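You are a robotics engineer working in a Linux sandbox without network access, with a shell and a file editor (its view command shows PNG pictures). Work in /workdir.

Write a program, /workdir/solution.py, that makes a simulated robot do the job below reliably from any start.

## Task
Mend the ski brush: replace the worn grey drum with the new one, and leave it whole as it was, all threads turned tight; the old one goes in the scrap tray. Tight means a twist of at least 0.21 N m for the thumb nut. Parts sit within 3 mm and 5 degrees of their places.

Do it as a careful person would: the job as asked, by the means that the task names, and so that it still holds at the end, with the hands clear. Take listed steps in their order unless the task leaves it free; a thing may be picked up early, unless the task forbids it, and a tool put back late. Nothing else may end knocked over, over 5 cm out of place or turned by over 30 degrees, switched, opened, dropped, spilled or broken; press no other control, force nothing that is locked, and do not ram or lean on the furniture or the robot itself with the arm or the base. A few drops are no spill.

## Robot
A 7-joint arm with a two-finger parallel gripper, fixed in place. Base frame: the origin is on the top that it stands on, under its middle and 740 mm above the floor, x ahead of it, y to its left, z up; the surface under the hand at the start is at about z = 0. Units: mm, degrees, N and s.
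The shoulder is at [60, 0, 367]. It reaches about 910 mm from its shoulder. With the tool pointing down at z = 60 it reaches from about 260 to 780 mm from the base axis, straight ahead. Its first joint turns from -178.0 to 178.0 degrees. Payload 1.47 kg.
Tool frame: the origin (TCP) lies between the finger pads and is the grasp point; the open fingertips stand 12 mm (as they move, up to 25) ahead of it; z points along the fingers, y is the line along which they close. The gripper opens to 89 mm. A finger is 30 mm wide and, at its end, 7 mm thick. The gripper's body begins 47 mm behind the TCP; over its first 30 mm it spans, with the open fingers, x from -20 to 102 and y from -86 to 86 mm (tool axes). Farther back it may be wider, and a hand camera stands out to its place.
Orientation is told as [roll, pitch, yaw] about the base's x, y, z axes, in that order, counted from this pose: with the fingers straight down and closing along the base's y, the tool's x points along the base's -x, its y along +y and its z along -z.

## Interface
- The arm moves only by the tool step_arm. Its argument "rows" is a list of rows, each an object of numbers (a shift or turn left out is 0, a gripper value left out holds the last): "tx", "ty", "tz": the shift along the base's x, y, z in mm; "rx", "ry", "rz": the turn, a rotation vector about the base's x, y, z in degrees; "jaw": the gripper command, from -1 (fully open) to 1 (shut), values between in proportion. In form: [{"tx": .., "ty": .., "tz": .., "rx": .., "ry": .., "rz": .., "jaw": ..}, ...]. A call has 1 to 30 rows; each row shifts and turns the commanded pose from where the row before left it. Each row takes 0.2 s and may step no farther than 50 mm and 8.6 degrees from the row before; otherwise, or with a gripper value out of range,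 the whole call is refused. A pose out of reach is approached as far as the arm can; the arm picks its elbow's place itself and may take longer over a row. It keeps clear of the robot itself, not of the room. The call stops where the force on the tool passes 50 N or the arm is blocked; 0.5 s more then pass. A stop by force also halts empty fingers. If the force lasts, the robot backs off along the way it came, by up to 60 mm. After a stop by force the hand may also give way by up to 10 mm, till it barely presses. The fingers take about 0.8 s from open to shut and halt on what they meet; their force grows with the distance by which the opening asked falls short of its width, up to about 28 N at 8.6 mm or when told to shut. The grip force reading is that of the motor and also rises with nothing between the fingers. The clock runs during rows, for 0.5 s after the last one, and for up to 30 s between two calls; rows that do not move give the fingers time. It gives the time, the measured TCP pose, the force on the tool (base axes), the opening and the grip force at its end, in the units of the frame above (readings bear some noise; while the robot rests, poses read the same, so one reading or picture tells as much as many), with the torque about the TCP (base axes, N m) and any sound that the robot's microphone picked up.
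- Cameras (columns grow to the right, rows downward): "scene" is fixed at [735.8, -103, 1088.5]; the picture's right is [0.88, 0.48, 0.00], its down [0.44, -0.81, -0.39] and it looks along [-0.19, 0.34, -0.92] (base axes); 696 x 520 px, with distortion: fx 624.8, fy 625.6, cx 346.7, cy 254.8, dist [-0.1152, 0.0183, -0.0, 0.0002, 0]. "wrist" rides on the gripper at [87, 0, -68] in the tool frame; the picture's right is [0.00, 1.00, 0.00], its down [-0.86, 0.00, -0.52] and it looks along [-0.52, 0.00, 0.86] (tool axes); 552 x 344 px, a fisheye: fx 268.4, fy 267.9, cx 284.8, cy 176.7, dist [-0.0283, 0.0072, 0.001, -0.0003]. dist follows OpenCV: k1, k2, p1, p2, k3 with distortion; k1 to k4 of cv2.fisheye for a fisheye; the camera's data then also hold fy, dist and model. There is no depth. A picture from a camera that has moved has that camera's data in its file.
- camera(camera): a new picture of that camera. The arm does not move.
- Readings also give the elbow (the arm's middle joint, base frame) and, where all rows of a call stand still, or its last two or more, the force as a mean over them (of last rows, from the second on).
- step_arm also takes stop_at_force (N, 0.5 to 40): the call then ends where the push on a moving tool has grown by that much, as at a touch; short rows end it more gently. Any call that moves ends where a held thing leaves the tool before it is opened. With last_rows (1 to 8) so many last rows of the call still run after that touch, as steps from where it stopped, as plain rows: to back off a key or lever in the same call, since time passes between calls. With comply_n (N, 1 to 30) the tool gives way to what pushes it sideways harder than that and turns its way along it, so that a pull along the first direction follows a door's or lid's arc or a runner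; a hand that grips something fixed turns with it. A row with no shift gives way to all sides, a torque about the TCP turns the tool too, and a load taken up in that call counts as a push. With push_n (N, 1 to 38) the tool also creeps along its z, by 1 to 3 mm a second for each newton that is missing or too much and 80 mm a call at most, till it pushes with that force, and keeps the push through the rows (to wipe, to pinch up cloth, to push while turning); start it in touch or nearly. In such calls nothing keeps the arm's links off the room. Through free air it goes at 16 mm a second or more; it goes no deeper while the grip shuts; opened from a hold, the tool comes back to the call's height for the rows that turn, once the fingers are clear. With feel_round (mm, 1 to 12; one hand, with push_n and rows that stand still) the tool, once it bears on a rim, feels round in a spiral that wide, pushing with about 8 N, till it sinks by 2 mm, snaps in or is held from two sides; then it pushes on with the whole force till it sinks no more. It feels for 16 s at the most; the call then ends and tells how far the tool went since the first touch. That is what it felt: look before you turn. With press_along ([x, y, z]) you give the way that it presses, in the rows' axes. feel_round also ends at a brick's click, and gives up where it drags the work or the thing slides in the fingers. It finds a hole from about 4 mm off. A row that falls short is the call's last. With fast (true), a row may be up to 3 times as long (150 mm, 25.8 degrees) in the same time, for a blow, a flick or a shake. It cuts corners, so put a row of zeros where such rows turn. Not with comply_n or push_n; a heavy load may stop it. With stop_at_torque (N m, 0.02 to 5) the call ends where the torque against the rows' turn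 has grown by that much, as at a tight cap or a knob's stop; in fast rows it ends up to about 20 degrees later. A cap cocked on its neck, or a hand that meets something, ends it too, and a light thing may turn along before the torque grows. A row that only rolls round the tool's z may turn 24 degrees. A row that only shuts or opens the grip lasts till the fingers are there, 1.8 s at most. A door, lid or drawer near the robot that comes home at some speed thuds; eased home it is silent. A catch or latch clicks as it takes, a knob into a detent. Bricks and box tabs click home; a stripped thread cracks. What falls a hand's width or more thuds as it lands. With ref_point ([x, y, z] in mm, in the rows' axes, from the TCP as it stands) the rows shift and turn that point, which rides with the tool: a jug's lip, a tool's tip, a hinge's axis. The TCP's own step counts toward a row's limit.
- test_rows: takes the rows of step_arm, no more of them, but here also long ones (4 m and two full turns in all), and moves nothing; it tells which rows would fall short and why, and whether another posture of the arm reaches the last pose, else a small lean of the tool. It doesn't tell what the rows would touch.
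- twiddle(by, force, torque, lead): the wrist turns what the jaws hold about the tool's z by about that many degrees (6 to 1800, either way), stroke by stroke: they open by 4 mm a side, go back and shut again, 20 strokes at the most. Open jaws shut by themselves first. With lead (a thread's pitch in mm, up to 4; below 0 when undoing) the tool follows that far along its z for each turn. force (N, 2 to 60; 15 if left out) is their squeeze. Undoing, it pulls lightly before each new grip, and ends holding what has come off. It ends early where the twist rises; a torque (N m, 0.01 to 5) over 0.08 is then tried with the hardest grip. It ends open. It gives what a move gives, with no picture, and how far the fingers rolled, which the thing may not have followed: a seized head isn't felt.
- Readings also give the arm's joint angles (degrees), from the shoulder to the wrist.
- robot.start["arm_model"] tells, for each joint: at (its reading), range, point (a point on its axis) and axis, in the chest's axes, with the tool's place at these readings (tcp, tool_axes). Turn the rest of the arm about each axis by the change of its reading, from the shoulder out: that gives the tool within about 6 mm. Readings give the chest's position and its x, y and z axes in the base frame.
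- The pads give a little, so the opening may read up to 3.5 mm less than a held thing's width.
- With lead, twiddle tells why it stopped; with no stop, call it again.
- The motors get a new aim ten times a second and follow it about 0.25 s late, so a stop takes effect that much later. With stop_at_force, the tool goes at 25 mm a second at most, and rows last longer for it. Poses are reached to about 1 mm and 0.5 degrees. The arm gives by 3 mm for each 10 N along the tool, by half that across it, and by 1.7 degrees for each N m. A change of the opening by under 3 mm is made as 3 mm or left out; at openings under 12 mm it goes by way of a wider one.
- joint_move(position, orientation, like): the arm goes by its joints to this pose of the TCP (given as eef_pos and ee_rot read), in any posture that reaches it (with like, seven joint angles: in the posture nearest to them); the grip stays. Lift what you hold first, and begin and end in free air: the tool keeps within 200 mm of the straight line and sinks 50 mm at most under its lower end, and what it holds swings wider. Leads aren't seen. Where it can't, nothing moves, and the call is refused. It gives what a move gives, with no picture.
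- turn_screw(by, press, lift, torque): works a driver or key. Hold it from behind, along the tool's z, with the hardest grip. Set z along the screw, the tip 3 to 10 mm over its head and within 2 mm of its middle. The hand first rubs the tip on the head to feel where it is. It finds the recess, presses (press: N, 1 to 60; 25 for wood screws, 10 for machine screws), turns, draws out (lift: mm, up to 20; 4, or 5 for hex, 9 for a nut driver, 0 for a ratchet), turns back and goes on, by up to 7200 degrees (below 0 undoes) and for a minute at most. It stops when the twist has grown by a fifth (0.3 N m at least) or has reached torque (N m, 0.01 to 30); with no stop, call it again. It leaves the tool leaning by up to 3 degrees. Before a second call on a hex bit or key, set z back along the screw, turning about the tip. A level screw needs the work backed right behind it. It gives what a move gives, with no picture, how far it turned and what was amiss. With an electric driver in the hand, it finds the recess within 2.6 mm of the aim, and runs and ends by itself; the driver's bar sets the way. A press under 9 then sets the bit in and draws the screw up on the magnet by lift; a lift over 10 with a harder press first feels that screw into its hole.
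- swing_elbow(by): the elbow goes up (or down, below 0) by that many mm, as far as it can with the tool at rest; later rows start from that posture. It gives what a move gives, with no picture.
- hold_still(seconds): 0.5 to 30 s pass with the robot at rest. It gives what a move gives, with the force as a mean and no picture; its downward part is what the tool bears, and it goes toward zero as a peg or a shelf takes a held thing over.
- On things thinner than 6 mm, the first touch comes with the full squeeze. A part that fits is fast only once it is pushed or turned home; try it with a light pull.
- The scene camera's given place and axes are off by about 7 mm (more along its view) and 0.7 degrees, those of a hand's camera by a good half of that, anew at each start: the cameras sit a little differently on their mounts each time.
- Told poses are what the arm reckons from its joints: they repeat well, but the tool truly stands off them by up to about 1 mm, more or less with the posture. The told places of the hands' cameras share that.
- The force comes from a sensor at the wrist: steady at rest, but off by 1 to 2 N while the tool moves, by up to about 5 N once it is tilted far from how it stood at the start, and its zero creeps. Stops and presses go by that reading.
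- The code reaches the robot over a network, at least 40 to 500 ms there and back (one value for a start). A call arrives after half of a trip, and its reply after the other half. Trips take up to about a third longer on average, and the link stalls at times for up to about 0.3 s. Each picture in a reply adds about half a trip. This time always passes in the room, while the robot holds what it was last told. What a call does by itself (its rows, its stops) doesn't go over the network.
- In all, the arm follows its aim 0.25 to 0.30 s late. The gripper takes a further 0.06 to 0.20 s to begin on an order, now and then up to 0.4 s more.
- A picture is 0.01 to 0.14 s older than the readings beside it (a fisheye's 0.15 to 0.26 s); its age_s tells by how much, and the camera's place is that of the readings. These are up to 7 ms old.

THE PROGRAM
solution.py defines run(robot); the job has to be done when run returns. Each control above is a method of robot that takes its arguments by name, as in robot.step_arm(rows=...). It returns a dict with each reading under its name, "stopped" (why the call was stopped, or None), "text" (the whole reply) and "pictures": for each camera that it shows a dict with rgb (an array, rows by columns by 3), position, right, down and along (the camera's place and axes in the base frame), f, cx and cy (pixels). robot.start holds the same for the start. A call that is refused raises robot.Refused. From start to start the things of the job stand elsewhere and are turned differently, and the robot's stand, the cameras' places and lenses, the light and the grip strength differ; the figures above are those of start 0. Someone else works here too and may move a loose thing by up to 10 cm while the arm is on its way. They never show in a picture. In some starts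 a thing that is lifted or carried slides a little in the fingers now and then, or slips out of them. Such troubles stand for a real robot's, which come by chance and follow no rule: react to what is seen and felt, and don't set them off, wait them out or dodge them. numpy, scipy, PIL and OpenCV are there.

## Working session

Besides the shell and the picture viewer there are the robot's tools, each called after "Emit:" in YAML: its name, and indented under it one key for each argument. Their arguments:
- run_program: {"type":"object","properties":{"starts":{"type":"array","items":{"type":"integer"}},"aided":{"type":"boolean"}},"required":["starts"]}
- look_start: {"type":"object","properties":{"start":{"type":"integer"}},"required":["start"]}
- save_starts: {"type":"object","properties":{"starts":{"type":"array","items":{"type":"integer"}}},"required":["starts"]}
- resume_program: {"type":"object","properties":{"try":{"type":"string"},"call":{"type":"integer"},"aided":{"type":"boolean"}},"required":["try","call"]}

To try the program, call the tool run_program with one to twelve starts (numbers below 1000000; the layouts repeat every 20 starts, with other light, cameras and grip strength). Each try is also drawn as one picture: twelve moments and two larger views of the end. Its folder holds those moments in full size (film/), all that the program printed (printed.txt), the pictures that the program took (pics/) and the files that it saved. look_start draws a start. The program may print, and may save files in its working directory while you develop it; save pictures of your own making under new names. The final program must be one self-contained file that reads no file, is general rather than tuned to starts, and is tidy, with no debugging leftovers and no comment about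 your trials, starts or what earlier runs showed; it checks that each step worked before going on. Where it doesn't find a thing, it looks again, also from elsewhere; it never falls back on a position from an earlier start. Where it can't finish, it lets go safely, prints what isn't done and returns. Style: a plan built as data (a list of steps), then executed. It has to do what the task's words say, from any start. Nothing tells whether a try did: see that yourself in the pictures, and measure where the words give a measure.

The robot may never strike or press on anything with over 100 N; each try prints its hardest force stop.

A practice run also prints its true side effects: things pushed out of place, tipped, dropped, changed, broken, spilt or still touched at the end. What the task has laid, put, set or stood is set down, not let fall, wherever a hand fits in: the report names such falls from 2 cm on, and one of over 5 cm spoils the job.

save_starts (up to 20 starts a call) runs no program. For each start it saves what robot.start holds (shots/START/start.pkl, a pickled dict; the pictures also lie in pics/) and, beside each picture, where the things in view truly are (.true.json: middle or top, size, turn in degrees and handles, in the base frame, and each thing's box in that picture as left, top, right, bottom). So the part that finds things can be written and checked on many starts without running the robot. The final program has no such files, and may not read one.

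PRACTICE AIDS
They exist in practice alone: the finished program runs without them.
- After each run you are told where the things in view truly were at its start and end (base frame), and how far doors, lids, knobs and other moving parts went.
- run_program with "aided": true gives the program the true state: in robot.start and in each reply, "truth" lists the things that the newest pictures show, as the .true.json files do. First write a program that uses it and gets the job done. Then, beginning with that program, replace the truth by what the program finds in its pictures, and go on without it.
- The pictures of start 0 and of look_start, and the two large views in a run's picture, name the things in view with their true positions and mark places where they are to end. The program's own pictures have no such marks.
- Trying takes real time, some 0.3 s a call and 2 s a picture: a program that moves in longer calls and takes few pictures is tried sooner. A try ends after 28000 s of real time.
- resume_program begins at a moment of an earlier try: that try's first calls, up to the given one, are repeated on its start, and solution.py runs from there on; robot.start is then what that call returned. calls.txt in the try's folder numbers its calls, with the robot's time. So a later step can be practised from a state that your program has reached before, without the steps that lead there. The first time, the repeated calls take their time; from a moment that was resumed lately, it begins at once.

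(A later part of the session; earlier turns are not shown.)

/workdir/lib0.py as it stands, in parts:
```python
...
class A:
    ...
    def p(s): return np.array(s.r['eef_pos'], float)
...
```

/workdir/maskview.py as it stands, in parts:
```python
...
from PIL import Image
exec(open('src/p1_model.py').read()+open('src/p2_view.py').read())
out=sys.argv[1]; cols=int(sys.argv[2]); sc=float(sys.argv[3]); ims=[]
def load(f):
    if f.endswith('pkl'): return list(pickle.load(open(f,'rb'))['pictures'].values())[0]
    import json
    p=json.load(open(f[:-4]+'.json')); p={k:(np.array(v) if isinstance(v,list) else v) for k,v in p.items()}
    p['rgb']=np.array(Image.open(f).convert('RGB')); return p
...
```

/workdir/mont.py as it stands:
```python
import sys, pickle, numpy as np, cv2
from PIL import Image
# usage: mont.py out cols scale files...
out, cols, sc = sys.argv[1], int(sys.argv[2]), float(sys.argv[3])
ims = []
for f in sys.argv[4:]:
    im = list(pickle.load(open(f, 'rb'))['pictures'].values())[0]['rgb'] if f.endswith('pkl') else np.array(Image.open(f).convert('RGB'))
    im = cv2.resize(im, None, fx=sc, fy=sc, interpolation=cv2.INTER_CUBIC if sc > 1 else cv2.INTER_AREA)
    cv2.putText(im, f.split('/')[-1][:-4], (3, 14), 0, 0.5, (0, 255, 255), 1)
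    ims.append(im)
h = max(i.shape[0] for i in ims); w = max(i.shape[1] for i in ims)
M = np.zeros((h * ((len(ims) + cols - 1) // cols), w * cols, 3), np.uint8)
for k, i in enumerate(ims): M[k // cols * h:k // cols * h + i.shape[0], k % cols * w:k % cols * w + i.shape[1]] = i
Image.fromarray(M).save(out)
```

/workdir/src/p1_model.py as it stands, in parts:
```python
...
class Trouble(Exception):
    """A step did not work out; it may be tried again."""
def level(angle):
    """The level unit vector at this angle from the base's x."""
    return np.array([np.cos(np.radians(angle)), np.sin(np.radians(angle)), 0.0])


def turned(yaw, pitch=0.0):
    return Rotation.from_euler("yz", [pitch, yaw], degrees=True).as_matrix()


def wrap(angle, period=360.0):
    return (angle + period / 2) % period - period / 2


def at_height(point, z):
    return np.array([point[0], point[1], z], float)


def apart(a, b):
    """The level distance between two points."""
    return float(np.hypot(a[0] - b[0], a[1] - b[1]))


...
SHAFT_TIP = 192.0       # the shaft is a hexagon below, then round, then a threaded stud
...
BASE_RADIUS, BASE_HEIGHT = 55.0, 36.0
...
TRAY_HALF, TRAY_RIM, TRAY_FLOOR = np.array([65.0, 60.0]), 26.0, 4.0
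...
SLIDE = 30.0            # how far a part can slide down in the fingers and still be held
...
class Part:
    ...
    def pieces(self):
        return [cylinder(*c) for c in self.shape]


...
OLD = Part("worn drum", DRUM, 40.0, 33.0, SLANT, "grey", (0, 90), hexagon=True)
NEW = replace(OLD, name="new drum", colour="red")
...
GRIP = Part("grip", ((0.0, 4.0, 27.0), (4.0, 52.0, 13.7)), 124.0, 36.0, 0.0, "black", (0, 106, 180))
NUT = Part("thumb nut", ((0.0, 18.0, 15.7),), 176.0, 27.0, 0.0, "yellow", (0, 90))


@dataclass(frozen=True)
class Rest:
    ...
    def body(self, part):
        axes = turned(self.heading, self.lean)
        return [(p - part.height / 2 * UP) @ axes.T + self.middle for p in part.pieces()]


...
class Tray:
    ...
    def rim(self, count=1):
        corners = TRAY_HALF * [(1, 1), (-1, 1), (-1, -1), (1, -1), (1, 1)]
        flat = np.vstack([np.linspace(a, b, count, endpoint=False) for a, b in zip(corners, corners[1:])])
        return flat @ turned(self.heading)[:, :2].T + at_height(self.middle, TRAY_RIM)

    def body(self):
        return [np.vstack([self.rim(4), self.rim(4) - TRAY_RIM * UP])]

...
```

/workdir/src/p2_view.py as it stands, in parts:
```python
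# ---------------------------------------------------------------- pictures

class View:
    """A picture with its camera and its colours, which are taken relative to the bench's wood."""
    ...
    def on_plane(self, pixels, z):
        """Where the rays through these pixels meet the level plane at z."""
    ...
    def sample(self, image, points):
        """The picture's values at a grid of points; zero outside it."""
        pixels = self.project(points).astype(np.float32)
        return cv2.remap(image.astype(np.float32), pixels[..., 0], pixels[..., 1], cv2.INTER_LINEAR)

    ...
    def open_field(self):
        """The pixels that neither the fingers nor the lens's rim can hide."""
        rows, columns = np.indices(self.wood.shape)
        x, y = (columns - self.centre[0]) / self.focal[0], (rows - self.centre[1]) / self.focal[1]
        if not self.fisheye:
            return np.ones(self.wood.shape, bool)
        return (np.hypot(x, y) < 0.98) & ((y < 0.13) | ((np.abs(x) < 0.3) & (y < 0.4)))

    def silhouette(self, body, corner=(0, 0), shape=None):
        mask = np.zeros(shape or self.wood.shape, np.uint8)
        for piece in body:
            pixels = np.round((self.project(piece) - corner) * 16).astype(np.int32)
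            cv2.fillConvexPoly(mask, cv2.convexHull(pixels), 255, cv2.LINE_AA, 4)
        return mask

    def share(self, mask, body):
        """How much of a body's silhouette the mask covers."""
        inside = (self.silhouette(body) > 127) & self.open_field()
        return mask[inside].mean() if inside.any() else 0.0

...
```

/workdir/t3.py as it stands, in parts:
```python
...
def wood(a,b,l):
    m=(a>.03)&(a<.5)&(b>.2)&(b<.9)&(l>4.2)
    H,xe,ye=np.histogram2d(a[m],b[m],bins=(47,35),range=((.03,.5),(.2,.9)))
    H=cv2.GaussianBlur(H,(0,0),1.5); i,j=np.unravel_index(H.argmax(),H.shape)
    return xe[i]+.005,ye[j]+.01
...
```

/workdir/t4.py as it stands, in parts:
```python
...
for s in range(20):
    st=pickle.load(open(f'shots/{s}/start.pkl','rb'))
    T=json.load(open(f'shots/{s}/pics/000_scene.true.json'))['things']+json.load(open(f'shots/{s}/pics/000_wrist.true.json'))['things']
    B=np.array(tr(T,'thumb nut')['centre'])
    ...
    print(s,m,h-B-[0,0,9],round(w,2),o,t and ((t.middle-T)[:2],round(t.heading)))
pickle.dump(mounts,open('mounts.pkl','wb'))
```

View /workdir/v/m2.png

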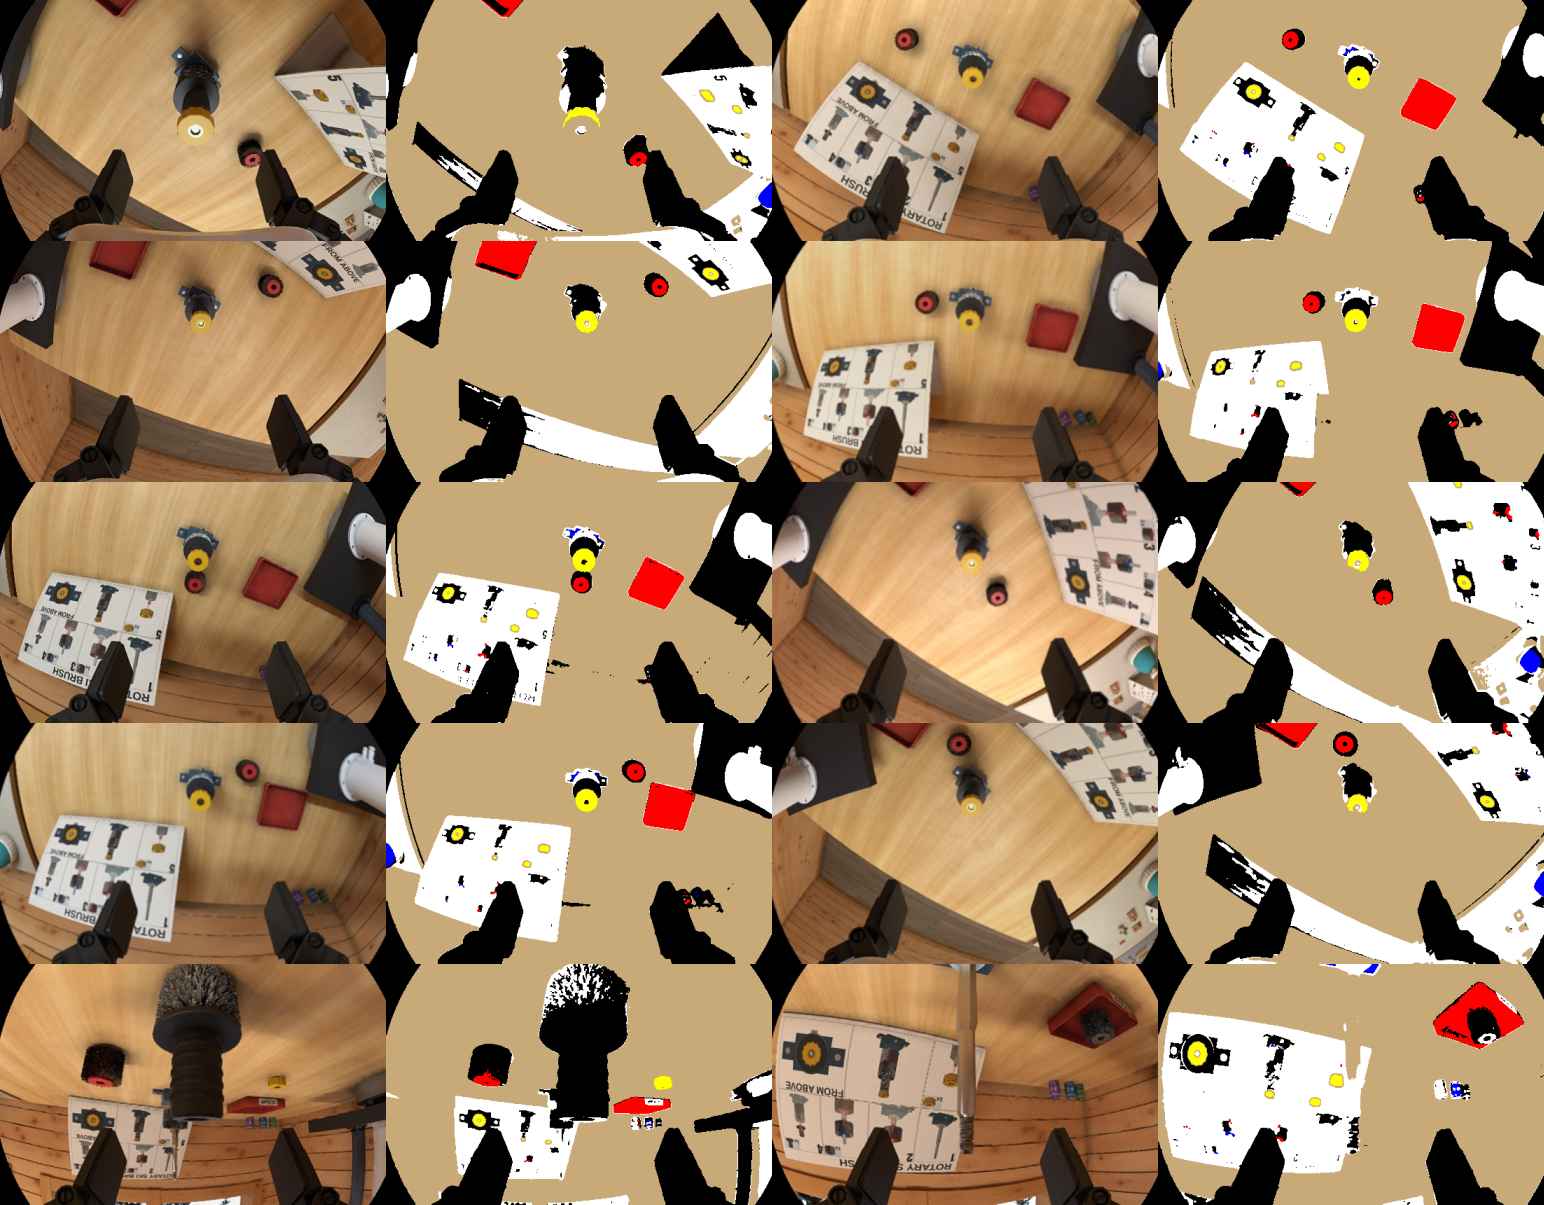

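```bash
cd /workdir; grep -rhi "fall short\|would" runs/*/printed.txt runs/*/log.txt | cut -c1-330 | sort | uniq -c | sort -rn | head -8; echo; grep -rho "stop the [^']*" runs/*/printed.txt runs/*/log.txt | cut -c1-300| sort | uniq -c | sort -rn | head; echo; tail -45 runs/007_start0/log.txt | cut -c1-330; python t4.py | tail -n +2 | grep -v miss | cut -c1-220
```

```text
      1 would fall short: row 1 (row 1: the arm is stretched; short by 339.0 mm and 0.0 degrees; no clear posture reaches the last pose from here)


  pull -7.9
stroke 89.9 [430.3, 269.8, 209.5] F [0.4, 0.8, -2.2] Mz -0.02 op 31.5 J3,7 29.7 -145.7 [430.0, 270.0, 190.0] 59.0 0 None
  pull -7.2
stroke 104.8 [430.0, 270.1, 211.3] F [-0.6, -0.1, 0.5] Mz -0.03 op 31.5 J3,7 29.5 -145.6 [430.0, 270.0, 191.0] -1.0 0 None
  pull -6.54
stroke 120.3 [429.9, 270.0, 212.1] F [1.0, 1.1, -2.9] Mz 0.03 op 31.5 J3,7 29.0 -145.7 [430.0, 270.0, 192.0] -61.0 0 None
  pull -7.86
stroke 136.0 [429.9, 270.0, 214.2] F [-0.1, 0.2, -0.5] Mz 0.0 op 31.5 J3,7 28.9 -146.1 [430.0, 270.0, 194.0] -121.0 0 None
  pull -0.13
off 139.4 [430.0, 270.2, 237.7] F [-0.6, 0.3, -0.1] Mz 0.0 op 31.5 J3,7 29.2 -147.3 [430.0, 270.0, 217.0] -121.0 0 None
on 143.9 [430.0, 269.9, 213.3] F [-0.6, -0.1, 0.2] Mz -0.01 op 31.5 J3,7 28.8 -145.8 [430.0, 270.0, 192.0] -122.0 0 stopped in row 10: the force on the tool changed by as much as was asked; the commanded pose now lies on the row's line, as far along as the tool got
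pressed 146.1 [430.0, 269.9, 213.3] F [-1.3, -0.7, 2.6] Mz -0.03 op 31.5 J3,7 28.9 -146.3 [430.0, 270.0, 192.0] -121.0 0 None
down 152.2 [430.0, 269.7, 212.4] F [-1.0, -0.6, 3.0] Mz 0.03 op 31.5 J3,7 7.2 150.6 [430.0, 270.0, 191.0] -61.0 0 None
  pull -3.48
down 168.1 [430.1, 270.0, 210.0] F [0.1, 0.4, 0.1] Mz 0.01 op 31.5 J3,7 7.0 150.5 [430.0, 270.0, 190.0] -1.0 0 None
  pull -4.5
down 184.3 [430.0, 270.2, 208.4] F [-0.2, -0.3, 0.3] Mz 0.0 op 31.5 J3,7 6.9 150.9 [430.0, 270.0, 189.0] 59.0 0 None
down 198.4 [430.0, 270.0, 206.9] F [-0.4, -0.1, 0.3] Mz 0.02 op 31.5 J3,7 6.7 150.8 [430.0, 270.0, 188.0] 119.0 0 None
down 211.7 [430.2, 270.3, 205.2] F [-0.4, 0.4, 0.2] Mz 0.04 op 31.5 J3,7 6.4 150.8 [430.0, 270.0, 187.0] 179.0 0 None
down 230.6 [430.1, 270.0, 204.0] F [0.6, 1.0, -0.1] Mz -0.03 op 31.5 J3,7 6.3 151.1 [430.0, 270.0, 186.0] -122.0 0 None
down 248.6 [430.3, 269.8, 203.7] F [0.6, 1.0, 0.1] Mz -0.03 op 31.5 J3,7 6.3 150.4 [430.0, 270.0, 185.0] -62.0 0 None
down 260.4 [430.0, 270.1, 204.4] F [0.4, 0.6, -0.3] Mz 0.09 op 31.5 J3,7 25.9 -92.7 [430.0, 270.0, 185.0] -115.0 0 stopped in row 6: the torque grew by the amount asked; the commanded pose is now the measured one
regrip 266.8 [430.2, 269.9, 204.3] F [0.2, -1.3, 0.3] Mz 0.09 op 31.5 J3,7 18.0 -1.4 [430.0, 270.0, 185.0] -115.0 0 None
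t 273.0 [430.2, 269.8, 204.2] F [-0.6, -0.1, -0.3] Mz 0.03 op 31.5 J3,7 17.3 8.1 [430.0, 270.0, 185.0] -124.0 0 None
t 279.2 [430.2, 269.9, 204.1] F [-0.5, 0.3, 0.0] Mz 0.23 op 32.0 J3,7 16.5 17.8 [430.0, 270.0, 185.0] -134.0 0 None
t 285.5 [430.1, 269.9, 204.0] F [-1.0, -0.4, 0.1] Mz 0.42 op 32.0 J3,7 15.7 27.6 [430.0, 270.0, 185.0] -143.0 0 None
t 292.4 [429.9, 269.9, 204.0] F [-0.6, -0.4, 0.0] Mz 0.21 op 32.0 J3,7 14.9 37.7 [430.0, 270.0, 185.0] -144.0 0 None
t 298.6 [429.8, 269.9, 204.4] F [-0.1, -0.9, -0.3] Mz 0.42 op 31.2 J3,7 14.2 47.3 [430.0, 270.0, 185.0] -145.0 0 None
t 304.7 [429.7, 270.0, 204.5] F [-0.4, 0.1, 0.1] Mz 0.58 op 31.2 J3,7 13.4 57.0 [430.0, 270.0, 185.0] -152.0 0 None
tight [0.12, 0.07, 0.09, -0.01, 0.03, 0.16, 0.2, 0.14, 0.19, 0.23, 0.04, 0.16, 0.34, 0.28, 0.42, 0.43, 0.33, 0.39, 0.14, 0.21, 0.28, 0.24, 0.14, 0.09, 0.42, 0.45, 0.42, 0.55, 0.47, 0.58, 0.43, 0.69]
tight 307.6 [429.6, 270.0, 204.7] F [0.5, 0.2, 0.1] Mz 0.69 op 31.2 J3,7 13.2 60.7 [430.0, 270.0, 185.0] -155.0 0 None
time_s: 307.6
eef_pos: [429.6, 270.0, 204.7]
ee_rot: [-0.1, 0.1, 157.5]
wrist_force: [0.5, 0.2, 0.1]
moment: [-0.17, 0.04, 0.69]
opening: 31.2
finger_force: 27.5
joint angles: [23.1, 8.0, 13.2, 129.4, -2.7, 42.7, 60.7]
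elbow: [138.9, 47.1, 650.0]
joints allow a turn about the tool's z of: [110.0, -240.0]
chest position: [0.1, -0.1, 366.9]
chest axes: [[1.0, 0.0, 0.0], [0.0, 1.0, 0.0], [0.0, 0.0, 1.0]]
break [-0.2, -0.31, -0.47, -0.46, -0.51, -0.32, -0.25, -0.3, -0.38, -0.2, -0.36, -0.29, -0.28, -0.26]
broke 328.5 [430.3, 269.8, 204.0] F [-0.2, -1.1, 0.0] Mz -0.26 op 31.2 J3,7 14.7 41.4 [430.0, 270.0, 185.0] -140.0 0 None
0 [ 3.9  3.4 -9.2 -0.3  0.2  0.2] [ 0.1 -0.2 -0.2] 0.11  [-0.1 -0. ] -29 [ 0.1 -0.6] -30 [-0.1  0.2] -30 [ 0.2 -0.6] -28 (array([-1.6,  0.1]), 180)
1 [ 0.2  0.9 -3.2  0.2 -0.3  0.2] [ 1.1 -0.9 -0.1] 0.16  [ 1.3 -1.5] -28 [ 0.5 -1. ] 29 [ 0.8 -1.4] -30 [ 1. -1.] -30 (array([-1.1,  0.9]), 179)
2 [ 1.8 -1.3 13.3  0.2 -0.   0.1] [ 0.1 -0.3  0.2] 0.17  [ 0.6 -1.3] 29 [ 0.4 -0.2] -30 [ 0.1 -0.8] 29 [ 0.9 -0.3] -30 (array([-1.8,  1. ]), -1)
3 [-3.4  1.1 -5.5 -0.2  0.4 -0.1] [ 0.4 -0.2 -0.1] 0.15  [ 0.5 -0.4] 29 [-0.4 -0.8] -29 [ 0.7 -0.8] -28 [ 0.8 -1.3] -29 (array([-1.4,  0.6]), 0)
5 [-2.7 -2.5 -5.3 -0.2  0.3  0.4] [-0.4 -0.2 -0.1] 0.26  [-0.4 -0.2] 30 [ 0.1 -0.8] -29 [ 0.1 -0.9] 29 [ 0.2 -0.1] 29 (array([-1.1,  1.6]), 135)
7 [ 3.7 -4.3  0.6 -0.1 -0.2  0.2] [0.  0.1 0.1] 0.23  [-0.4 -0.1] -29 [-0.1  0.2] -30 [-0.8  0.6] 29 [1.2 0.7] 30 (array([-2.6,  0.9]), 0)
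8 [ 2.7 -0.   0.7 -0.4 -0.1  0.2] [0.8 0.6 0. ] 0.12  [1.  1.3] -29 [0.5 1.5] -30 [0.5 0.6] -30 [0.9 0.8] 30 (array([-1.,  3.]), 135)
10 [ 0.5 -1.9  2.6 -0.3  0.2  0.1] [0.3 1.2 0.1] 0.49  [-0.6  1.2] -30 [-0.6  2.3] 30 [-0.6  2.5] 30 [0.3 2.8] -30 (array([-0.5,  3.1]), 0)
13 [-1.   1.7  3.9 -0.3 -0.1  0.4] [-0.1 -0.6  0.1] 0.16  [-0.7 -0.5] 30 [-0.  -0.2] 29 [-0.1 -0.4] 30 [0.7 0.2] -29 (array([-2.4,  1. ]), -1)
17 [-0.3 -2.2 -4.2 -0.6 -0.3 -0.1] [-0.7 -0.6 -0. ] 0.59  [-0.2  0.4] -30 [-0.5  0.3] 29 [-0.1  1.2] 29 [-0.5  0.1] 29 (array([-0.3,  2.1]), 90)
18 [ 2.2 -1.9 -1.8 -0.2 -0.  -0.3] [ 0.1 -0.3 -0. ] 0.11  [-0.2 -0.9] 28 [ 1.  -0.8] 30 [ 0.  -0.4] 30 [ 0. -1.] 29 (array([-1.6,  0.5]), 180)
19 [ 2.5 -0.2 -6.8 -0.  -0.2 -0.2] [ 0.3 -0.2 -0.1] 0.08  [-0.4 -0.5] 29 [-0.1  0.1] 30 [ 0.8 -0.3] 30 [ 0.5 -0. ] -29 (array([-0.5, -1.6]), 45)
```

```bash
cd /workdir; cat > t5.py <<'E'
import pickle
from PIL import Image
exec(open('src/p1_model.py').read()+open('src/p2_view.py').read())
mounts=pickle.load(open('mounts.pkl','rb'))
def tr(l,n): return [t for t in l if t['name']==n][0]
ims=[]
for s in range(20):
    import json
    st=pickle.load(open(f'shots/{s}/start.pkl','rb'))
    T=json.load(open(f'shots/{s}/pics/000_scene.true.json'))['things']+json.load(open(f'shots/{s}/pics/000_wrist.true.json'))['things']
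    B=np.array(tr(T,'thumb nut')['centre'])*[1,1,0]
    v=View(st['pictures']['scene'])
    o=np.arange(-600,600,4.); x,y=np.meshgrid(o,-o); G=np.dstack([x,y,0*x])+B
    im=v.sample(v.rgb,G).astype(np.uint8).copy()
    for r in (250,430): cv2.circle(im,(150,150),int(r/4),(0,255,255),1)
    cv2.circle(im,(int(150-B[0]/4),int(150+B[1]/4)),4,(0,255,0),-1)
    cv2.putText(im,str(s),(3,14),0,.5,(0,255,255),1); ims.append(im)
Image.fromarray(np.vstack([np.hstack(ims[i:i+5]) for i in range(0,20,5)])).save('v/m3.png')
E
python t5.py
```

```text
(no output)
```

View /workdir/v/m3.png

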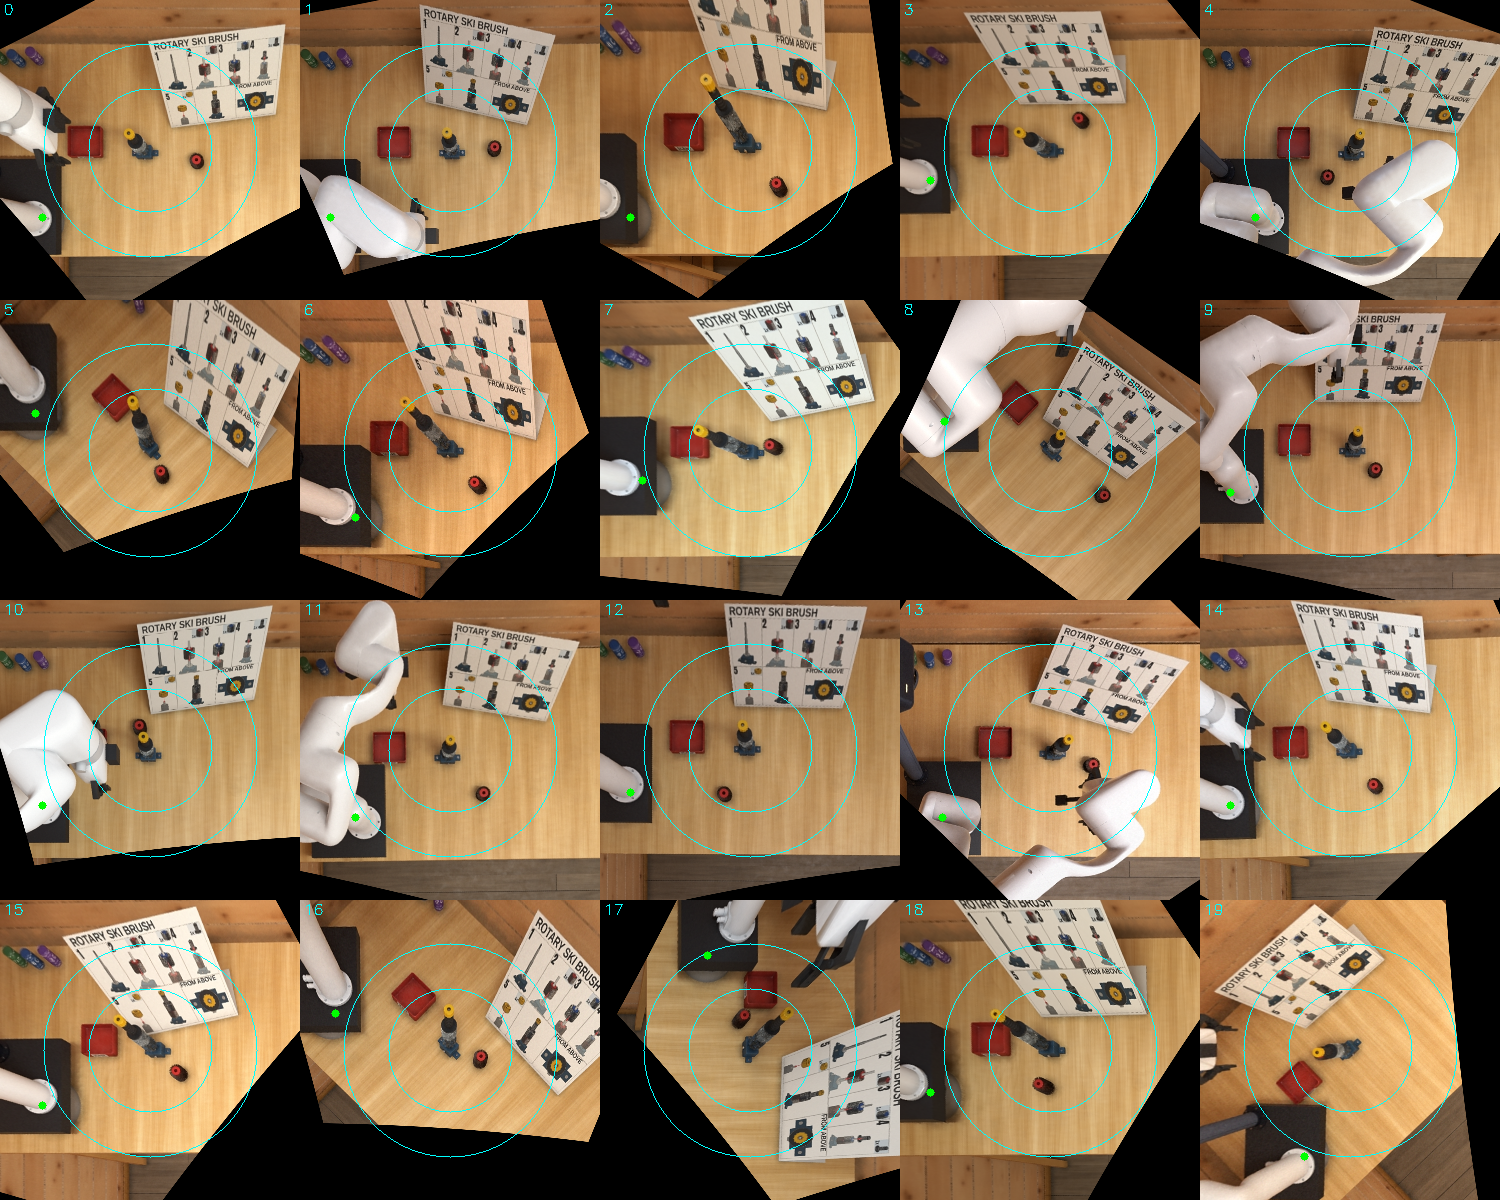

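```bash
cd /workdir; cat > src/p3_hand.py <<'E'
# ---------------------------------------------------------------- the hand

FINGERS_DOWN = np.diag([-1.0, 1.0, -1.0])
WIDEST = 88.8
ROW_KEYS = ("tx", "ty", "tz", "rx", "ry", "rz")


def bearing(point):
    """The heading of a point from the arm's first joint."""
    return np.degrees(np.arctan2(point[1], point[0] - 60.0))


@dataclass(frozen=True)
class Pose:
    """The TCP, the heading in which the hand camera looks, and the fingers' tilt toward that heading."""
    point: np.ndarray
    yaw: float
    tilt: float = 0.0

    @property
    def axes(self):
        return turned(self.yaw, -self.tilt) @ FINGERS_DOWN

    @property
    def turn(self):
        """The yaw counted from the arm's bearing; the wrist allows nearly 0 to 360."""
        return self.yaw - bearing(self.point)

    def at(self, z):
        return replace(self, point=at_height(self.point, z))

    def steps_to(self, goal, step, turn):
        """Evenly spaced poses up to the goal, no more than step and turn apart."""
        shift, yaw, tilt = goal.point - self.point, goal.yaw - self.yaw, goal.tilt - self.tilt
        count = int(np.ceil(max(np.linalg.norm(shift) / step, np.hypot(yaw, tilt) / turn, 1)))
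        return [Pose(self.point + s * shift, self.yaw + s * yaw, self.tilt + s * tilt)
                for s in np.arange(1, count + 1) / count]


def facing(point, yaw, tilt=0.0):
    """The pose with this heading, wound into the wrist's range."""
    return Pose(point, bearing(point) + (yaw - bearing(point)) % 360, tilt)


class Hand:
    """Moves the arm, and keeps track of the commanded pose and of the part in the fingers."""

    def __init__(self, robot):
        self.robot, self.load, self.gripped = robot, None, 0.0
        self.point, self.axes = np.zeros(3), FINGERS_DOWN
        self._read(robot.start, 1.0)

    @property
    def pose(self):
        guess = bearing(self.point) + 180 - self.reading["joint angles"][6]
        yaw = guess + wrap(np.degrees(np.arctan2(-self.axes[0, 1], self.axes[1, 1])) - guess)
        return Pose(self.point, yaw, np.degrees(np.arctan2(self.axes[:, 2] @ level(yaw), -self.axes[2, 2])))

    @property
    def holding(self):
        return self.load is not None and self.reading["opening"] > 0.6 * self.gripped

    def _read(self, reply, trust):
        """Take a reply, and draw the commanded pose toward the measured one by this share."""
        self.reading = reply
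        measured = Rotation.from_euler("xyz", reply["ee_rot"], degrees=True).as_matrix() @ FINGERS_DOWN
        error = Rotation.from_matrix(measured @ self.axes.T).as_rotvec()
        self.axes = Rotation.from_rotvec(trust * error).as_matrix() @ self.axes
        self.point = self.point + trust * (np.array(reply["eef_pos"]) - self.point)

    def _rows(self, poses, step, turn):
        last, axes, rows = self.pose, self.axes, []
        for goal in poses:
            for pose in last.steps_to(goal, step, turn):
                spin = Rotation.from_matrix(pose.axes @ axes.T).as_rotvec(degrees=True)
                rows.append(np.r_[pose.point - last.point, spin])
                last, axes = pose, pose.axes
        return rows

    def _send(self, rows, **guard):
        """Run the rows; True if the guard ended them. Any other stop is trouble."""
        for first in range(0, len(rows), 30):
            batch = np.array(rows[first:first + 30])
            reply = self.robot.step_arm(rows=[dict(zip(ROW_KEYS, row.tolist())) for row in batch], **guard)
            stop, shift = reply["stopped"] or "", batch[:, :3].sum(0)
            if "row's line" in stop:
                shift *= (reply["eef_pos"] - self.point) @ shift / (shift @ shift)
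            self.point = self.point + shift
            for row in batch:
                self.axes = Rotation.from_rotvec(row[3:], degrees=True).as_matrix() @ self.axes
            astray = np.linalg.norm(reply["eef_pos"] - self.point) > 8
            self._read(reply, 1.0 if astray or (stop and "row's line" not in stop) else 0.15)
            if self.load and not self.holding:
                raise Trouble(f"the {self.load.name} slipped out of the fingers")
            if guard and "asked" in stop:
                return True
            if stop or astray:
                raise Trouble(f"the arm did not get there: {stop or 'out of reach'}")
        return False

    def move(self, poses):
        self._send(self._rows(poses, 45.0, 7.5))

    def reaches(self, poses):
        rows = self._rows(poses, 300.0, 60.0)
        reply = self.robot.test_rows(rows=[dict(zip(ROW_KEYS, row.tolist())) for row in rows])
        return "would fall short" not in reply["text"]

    def unfold(self, pose):
        """Go by the joints, through free air, into a posture with the elbow up."""
        orientation = Rotation.from_matrix(pose.axes @ FINGERS_DOWN).as_euler("xyz", degrees=True)
        like = [float(bearing(pose.point)), 0, 0, 115, 0, 70, float(180 - pose.turn)]
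        self._read(self.robot.joint_move(position=pose.point.tolist(), orientation=orientation.tolist(), like=like), 1)

    def feel(self, z, force, step=4.0):
        """Go straight up or down to z; True if a push of this force ended that sooner."""
        rise = z - self.point[2]
        count = max(int(np.ceil(abs(rise) / step)), 1)
        return self._send([np.array([0, 0, rise / count, 0, 0, 0])] * count, stop_at_force=force)

    def feel_round(self):
        """Press down lightly and circle till what is held sinks over what it bears on."""
        self._read(self.robot.step_arm(rows=[{}] * 2, push_n=8, feel_round=5, press_along=[0, 0, -1]), 1.0)

    def roll(self, angle, step=20.0, lead=0.0, **guard):
        """Turn the upright hand, anticlockwise from above, following a thread of this lead."""
        count = max(int(np.ceil(abs(angle) / step)), 1)
        return self._send([np.array([0, 0, lead / 360, 0, 0, 1]) * angle / count] * count, **guard)

    def rest(self):
        """Let the arm settle; the mean force on the tool."""
        self._read(self.robot.hold_still(seconds=0.5), 0.0)
        return np.array(self.reading["wrist_force"])

    def open(self, width):
        self.load = None
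        self._read(self.robot.step_arm(rows=[{"jaw": max(1 - 2 * width / WIDEST, -1.0)}, {}]), 0.0)

    def shut_on(self, part, least, most):
        self._read(self.robot.step_arm(rows=[{"jaw": 1.0}, {}]), 0.0)
        self.gripped = self.reading["opening"]
        if not least < self.gripped < most:
            raise Trouble(f"the fingers missed the {part.name}")
        self.load = part


E
cat > src/p4_room.py <<'E'
# ---------------------------------------------------------------- the bench and what stands on it

WORK_RADIUS = 400.0     # round the brush; all beyond counts as taken
TALL = 270.0            # the height allowed for things that are no part of the job
CELL = 2.0

# The open hand as balls (x, y, z, radius) in the tool's axes: fingers, knuckles, body, camera, wrist.
BALLS = np.array([(x, y, z, 12) for x in (-5, 5) for y in (-44, 44) for z in (-10, 8)]
                 + [(0, y, -42, 20) for y in (-66, 66)]
                 + [(5, y, -76, 30) for y in (-30, 0, 30)]
                 + [(x, y, -90, 22) for x in (50, 84) for y in (-10, 10)]
                 + [(-38, 0, -108, 28), (90, 0, -120, 26)]
                 + [(0, 0, -z, 56) for z in (130, 180, 230, 280)], float)


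class Room:
    """Where the bench is bare, and the things on it as upright posts (x, y, radius, top)."""

    def __init__(self, brush, tray, rests, views):
        self.brush, self.tray, self.rests = brush, tray, rests
        x, y = np.meshgrid(*[np.arange(-WORK_RADIUS - 100, WORK_RADIUS + 100, CELL)] * 2)
        ground, radius = brush + np.dstack([x, y, 0 * x]), np.hypot(x, y)
        bare = np.any([v.sample((v.wood | v.red) & v.open_field(), ground) > 0.9 for v in views], axis=0)
        bare |= np.linalg.norm((ground - rests[NEW].middle)[..., :2], axis=-1) < NEW.radius + 15
        taken = ndimage.binary_opening(~bare, iterations=5, border_value=1)
        self.origin, self.bare = ground[0, 0], ~taken
        tall = ((taken & (radius > BASE_RADIUS + 20)) | (radius > WORK_RADIUS))[::6, ::6]
        self.fixed = np.array([(*p[:2], 8.0, TALL) for p in ground[::6, ::6][tall]])

    def posts(self, but):
        posts = [(*p[:2], 6.0, TRAY_RIM) for p in self.tray.rim(10)]
        posts += [(*rest.middle[:2], part.radius + 8 * bool(rest.lean), np.vstack(rest.body(part))[:, 2].max())
                  for part, rest in self.rests.items() if part is not but and not self.on_shaft(rest.middle)]
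        if but is not SHAFT:
            posts += [(*self.brush[:2], BASE_RADIUS, BASE_HEIGHT), (*self.brush[:2], OLD.radius, SHAFT_TIP + 12)]
        return np.vstack([self.fixed, posts])

    def on_shaft(self, point):
        return apart(point, self.brush) < 15

    def _spans(self, centres, but):
        """The level distances from these points to the posts' sides, and the posts' tops."""
        posts = self.posts(but)
        return np.linalg.norm(centres[:, None, :2] - posts[:, :2], axis=-1) - posts[:, 2], posts[:, 3]

    def space(self, point, but):
        """The free width of bench round a point."""
        return self._spans(point[None], but)[0].min()

    def gap(self, pose, but):
        """The least distance between the hand and the things round it."""
        centres = pose.point + BALLS[:, :3] @ pose.axes.T
        spans, tops = self._spans(centres, but)
        return (np.hypot(np.maximum(spans, 0), np.maximum(centres[:, 2:] - tops, 0)) - BALLS[:, 3:]).min()

    def lowest(self, pose, load=None, margin=14.0):
        """The least height of the TCP at which the hand and its load pass over everything."""
        offsets, radii = BALLS[:, :3] @ pose.axes.T, BALLS[:, 3:] + margin
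        spans, tops = self._spans(pose.point + offsets, load)
        heights = tops + np.sqrt(np.maximum(radii ** 2 - np.maximum(spans, 0) ** 2, 0)) - offsets[:, 2:]
        least = heights[spans < radii].max(initial=60.0)
        if load:
            spans, tops = self._spans(pose.point[None], load)
            least = max(least, tops[spans[0] < load.radius + 2 * margin].max(initial=5.0) + load.hold + SLIDE)
        return least

    def unexplained(self, view, but):
        """The pixels that would show bare bench or the tray if this part were not there."""
        cells = (view.on_plane(np.indices(view.wood.shape)[::-1].transpose(1, 2, 0), 0.0) - self.origin) / CELL
        bare = cv2.remap(self.bare.astype(np.uint8), *np.float32(cells.transpose(2, 0, 1)[:2]), cv2.INTER_NEAREST)
        bodies = [piece + self.brush for piece in SHAFT.pieces()]
        bodies += [piece for part, rest in self.rests.items() if part is not but for piece in rest.body(part)]
        return view.open_field() & (bare > 0) & (view.silhouette(bodies) == 0)


E
python - <<'E'
import re
s=open('/workdir/src/p1_model.py').read()
s=s.replace('''NUT = Part("thumb nut", ((0.0, 18.0, 15.7),), 176.0, 27.0, 0.0, "yellow", (0, 90))
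''','''NUT = Part("thumb nut", ((0.0, 18.0, 15.7),), 176.0, 27.0, 0.0, "yellow", (0, 90))
SHAFT = Part("shaft", ((0.0, OLD.seat, 26.0), (OLD.seat, SHAFT_TIP, 8.0)), 0.0, 0.0, 0.0, "steel", (0,))
''')
open('/workdir/src/p1_model.py','w').write(s)
E
python mont.py v/m1.png 4 0.7 runs/005_start2/b{9,10,11,12,13,15,16,17,18,19,21,22}.pkl
```

```text
(no output)
```

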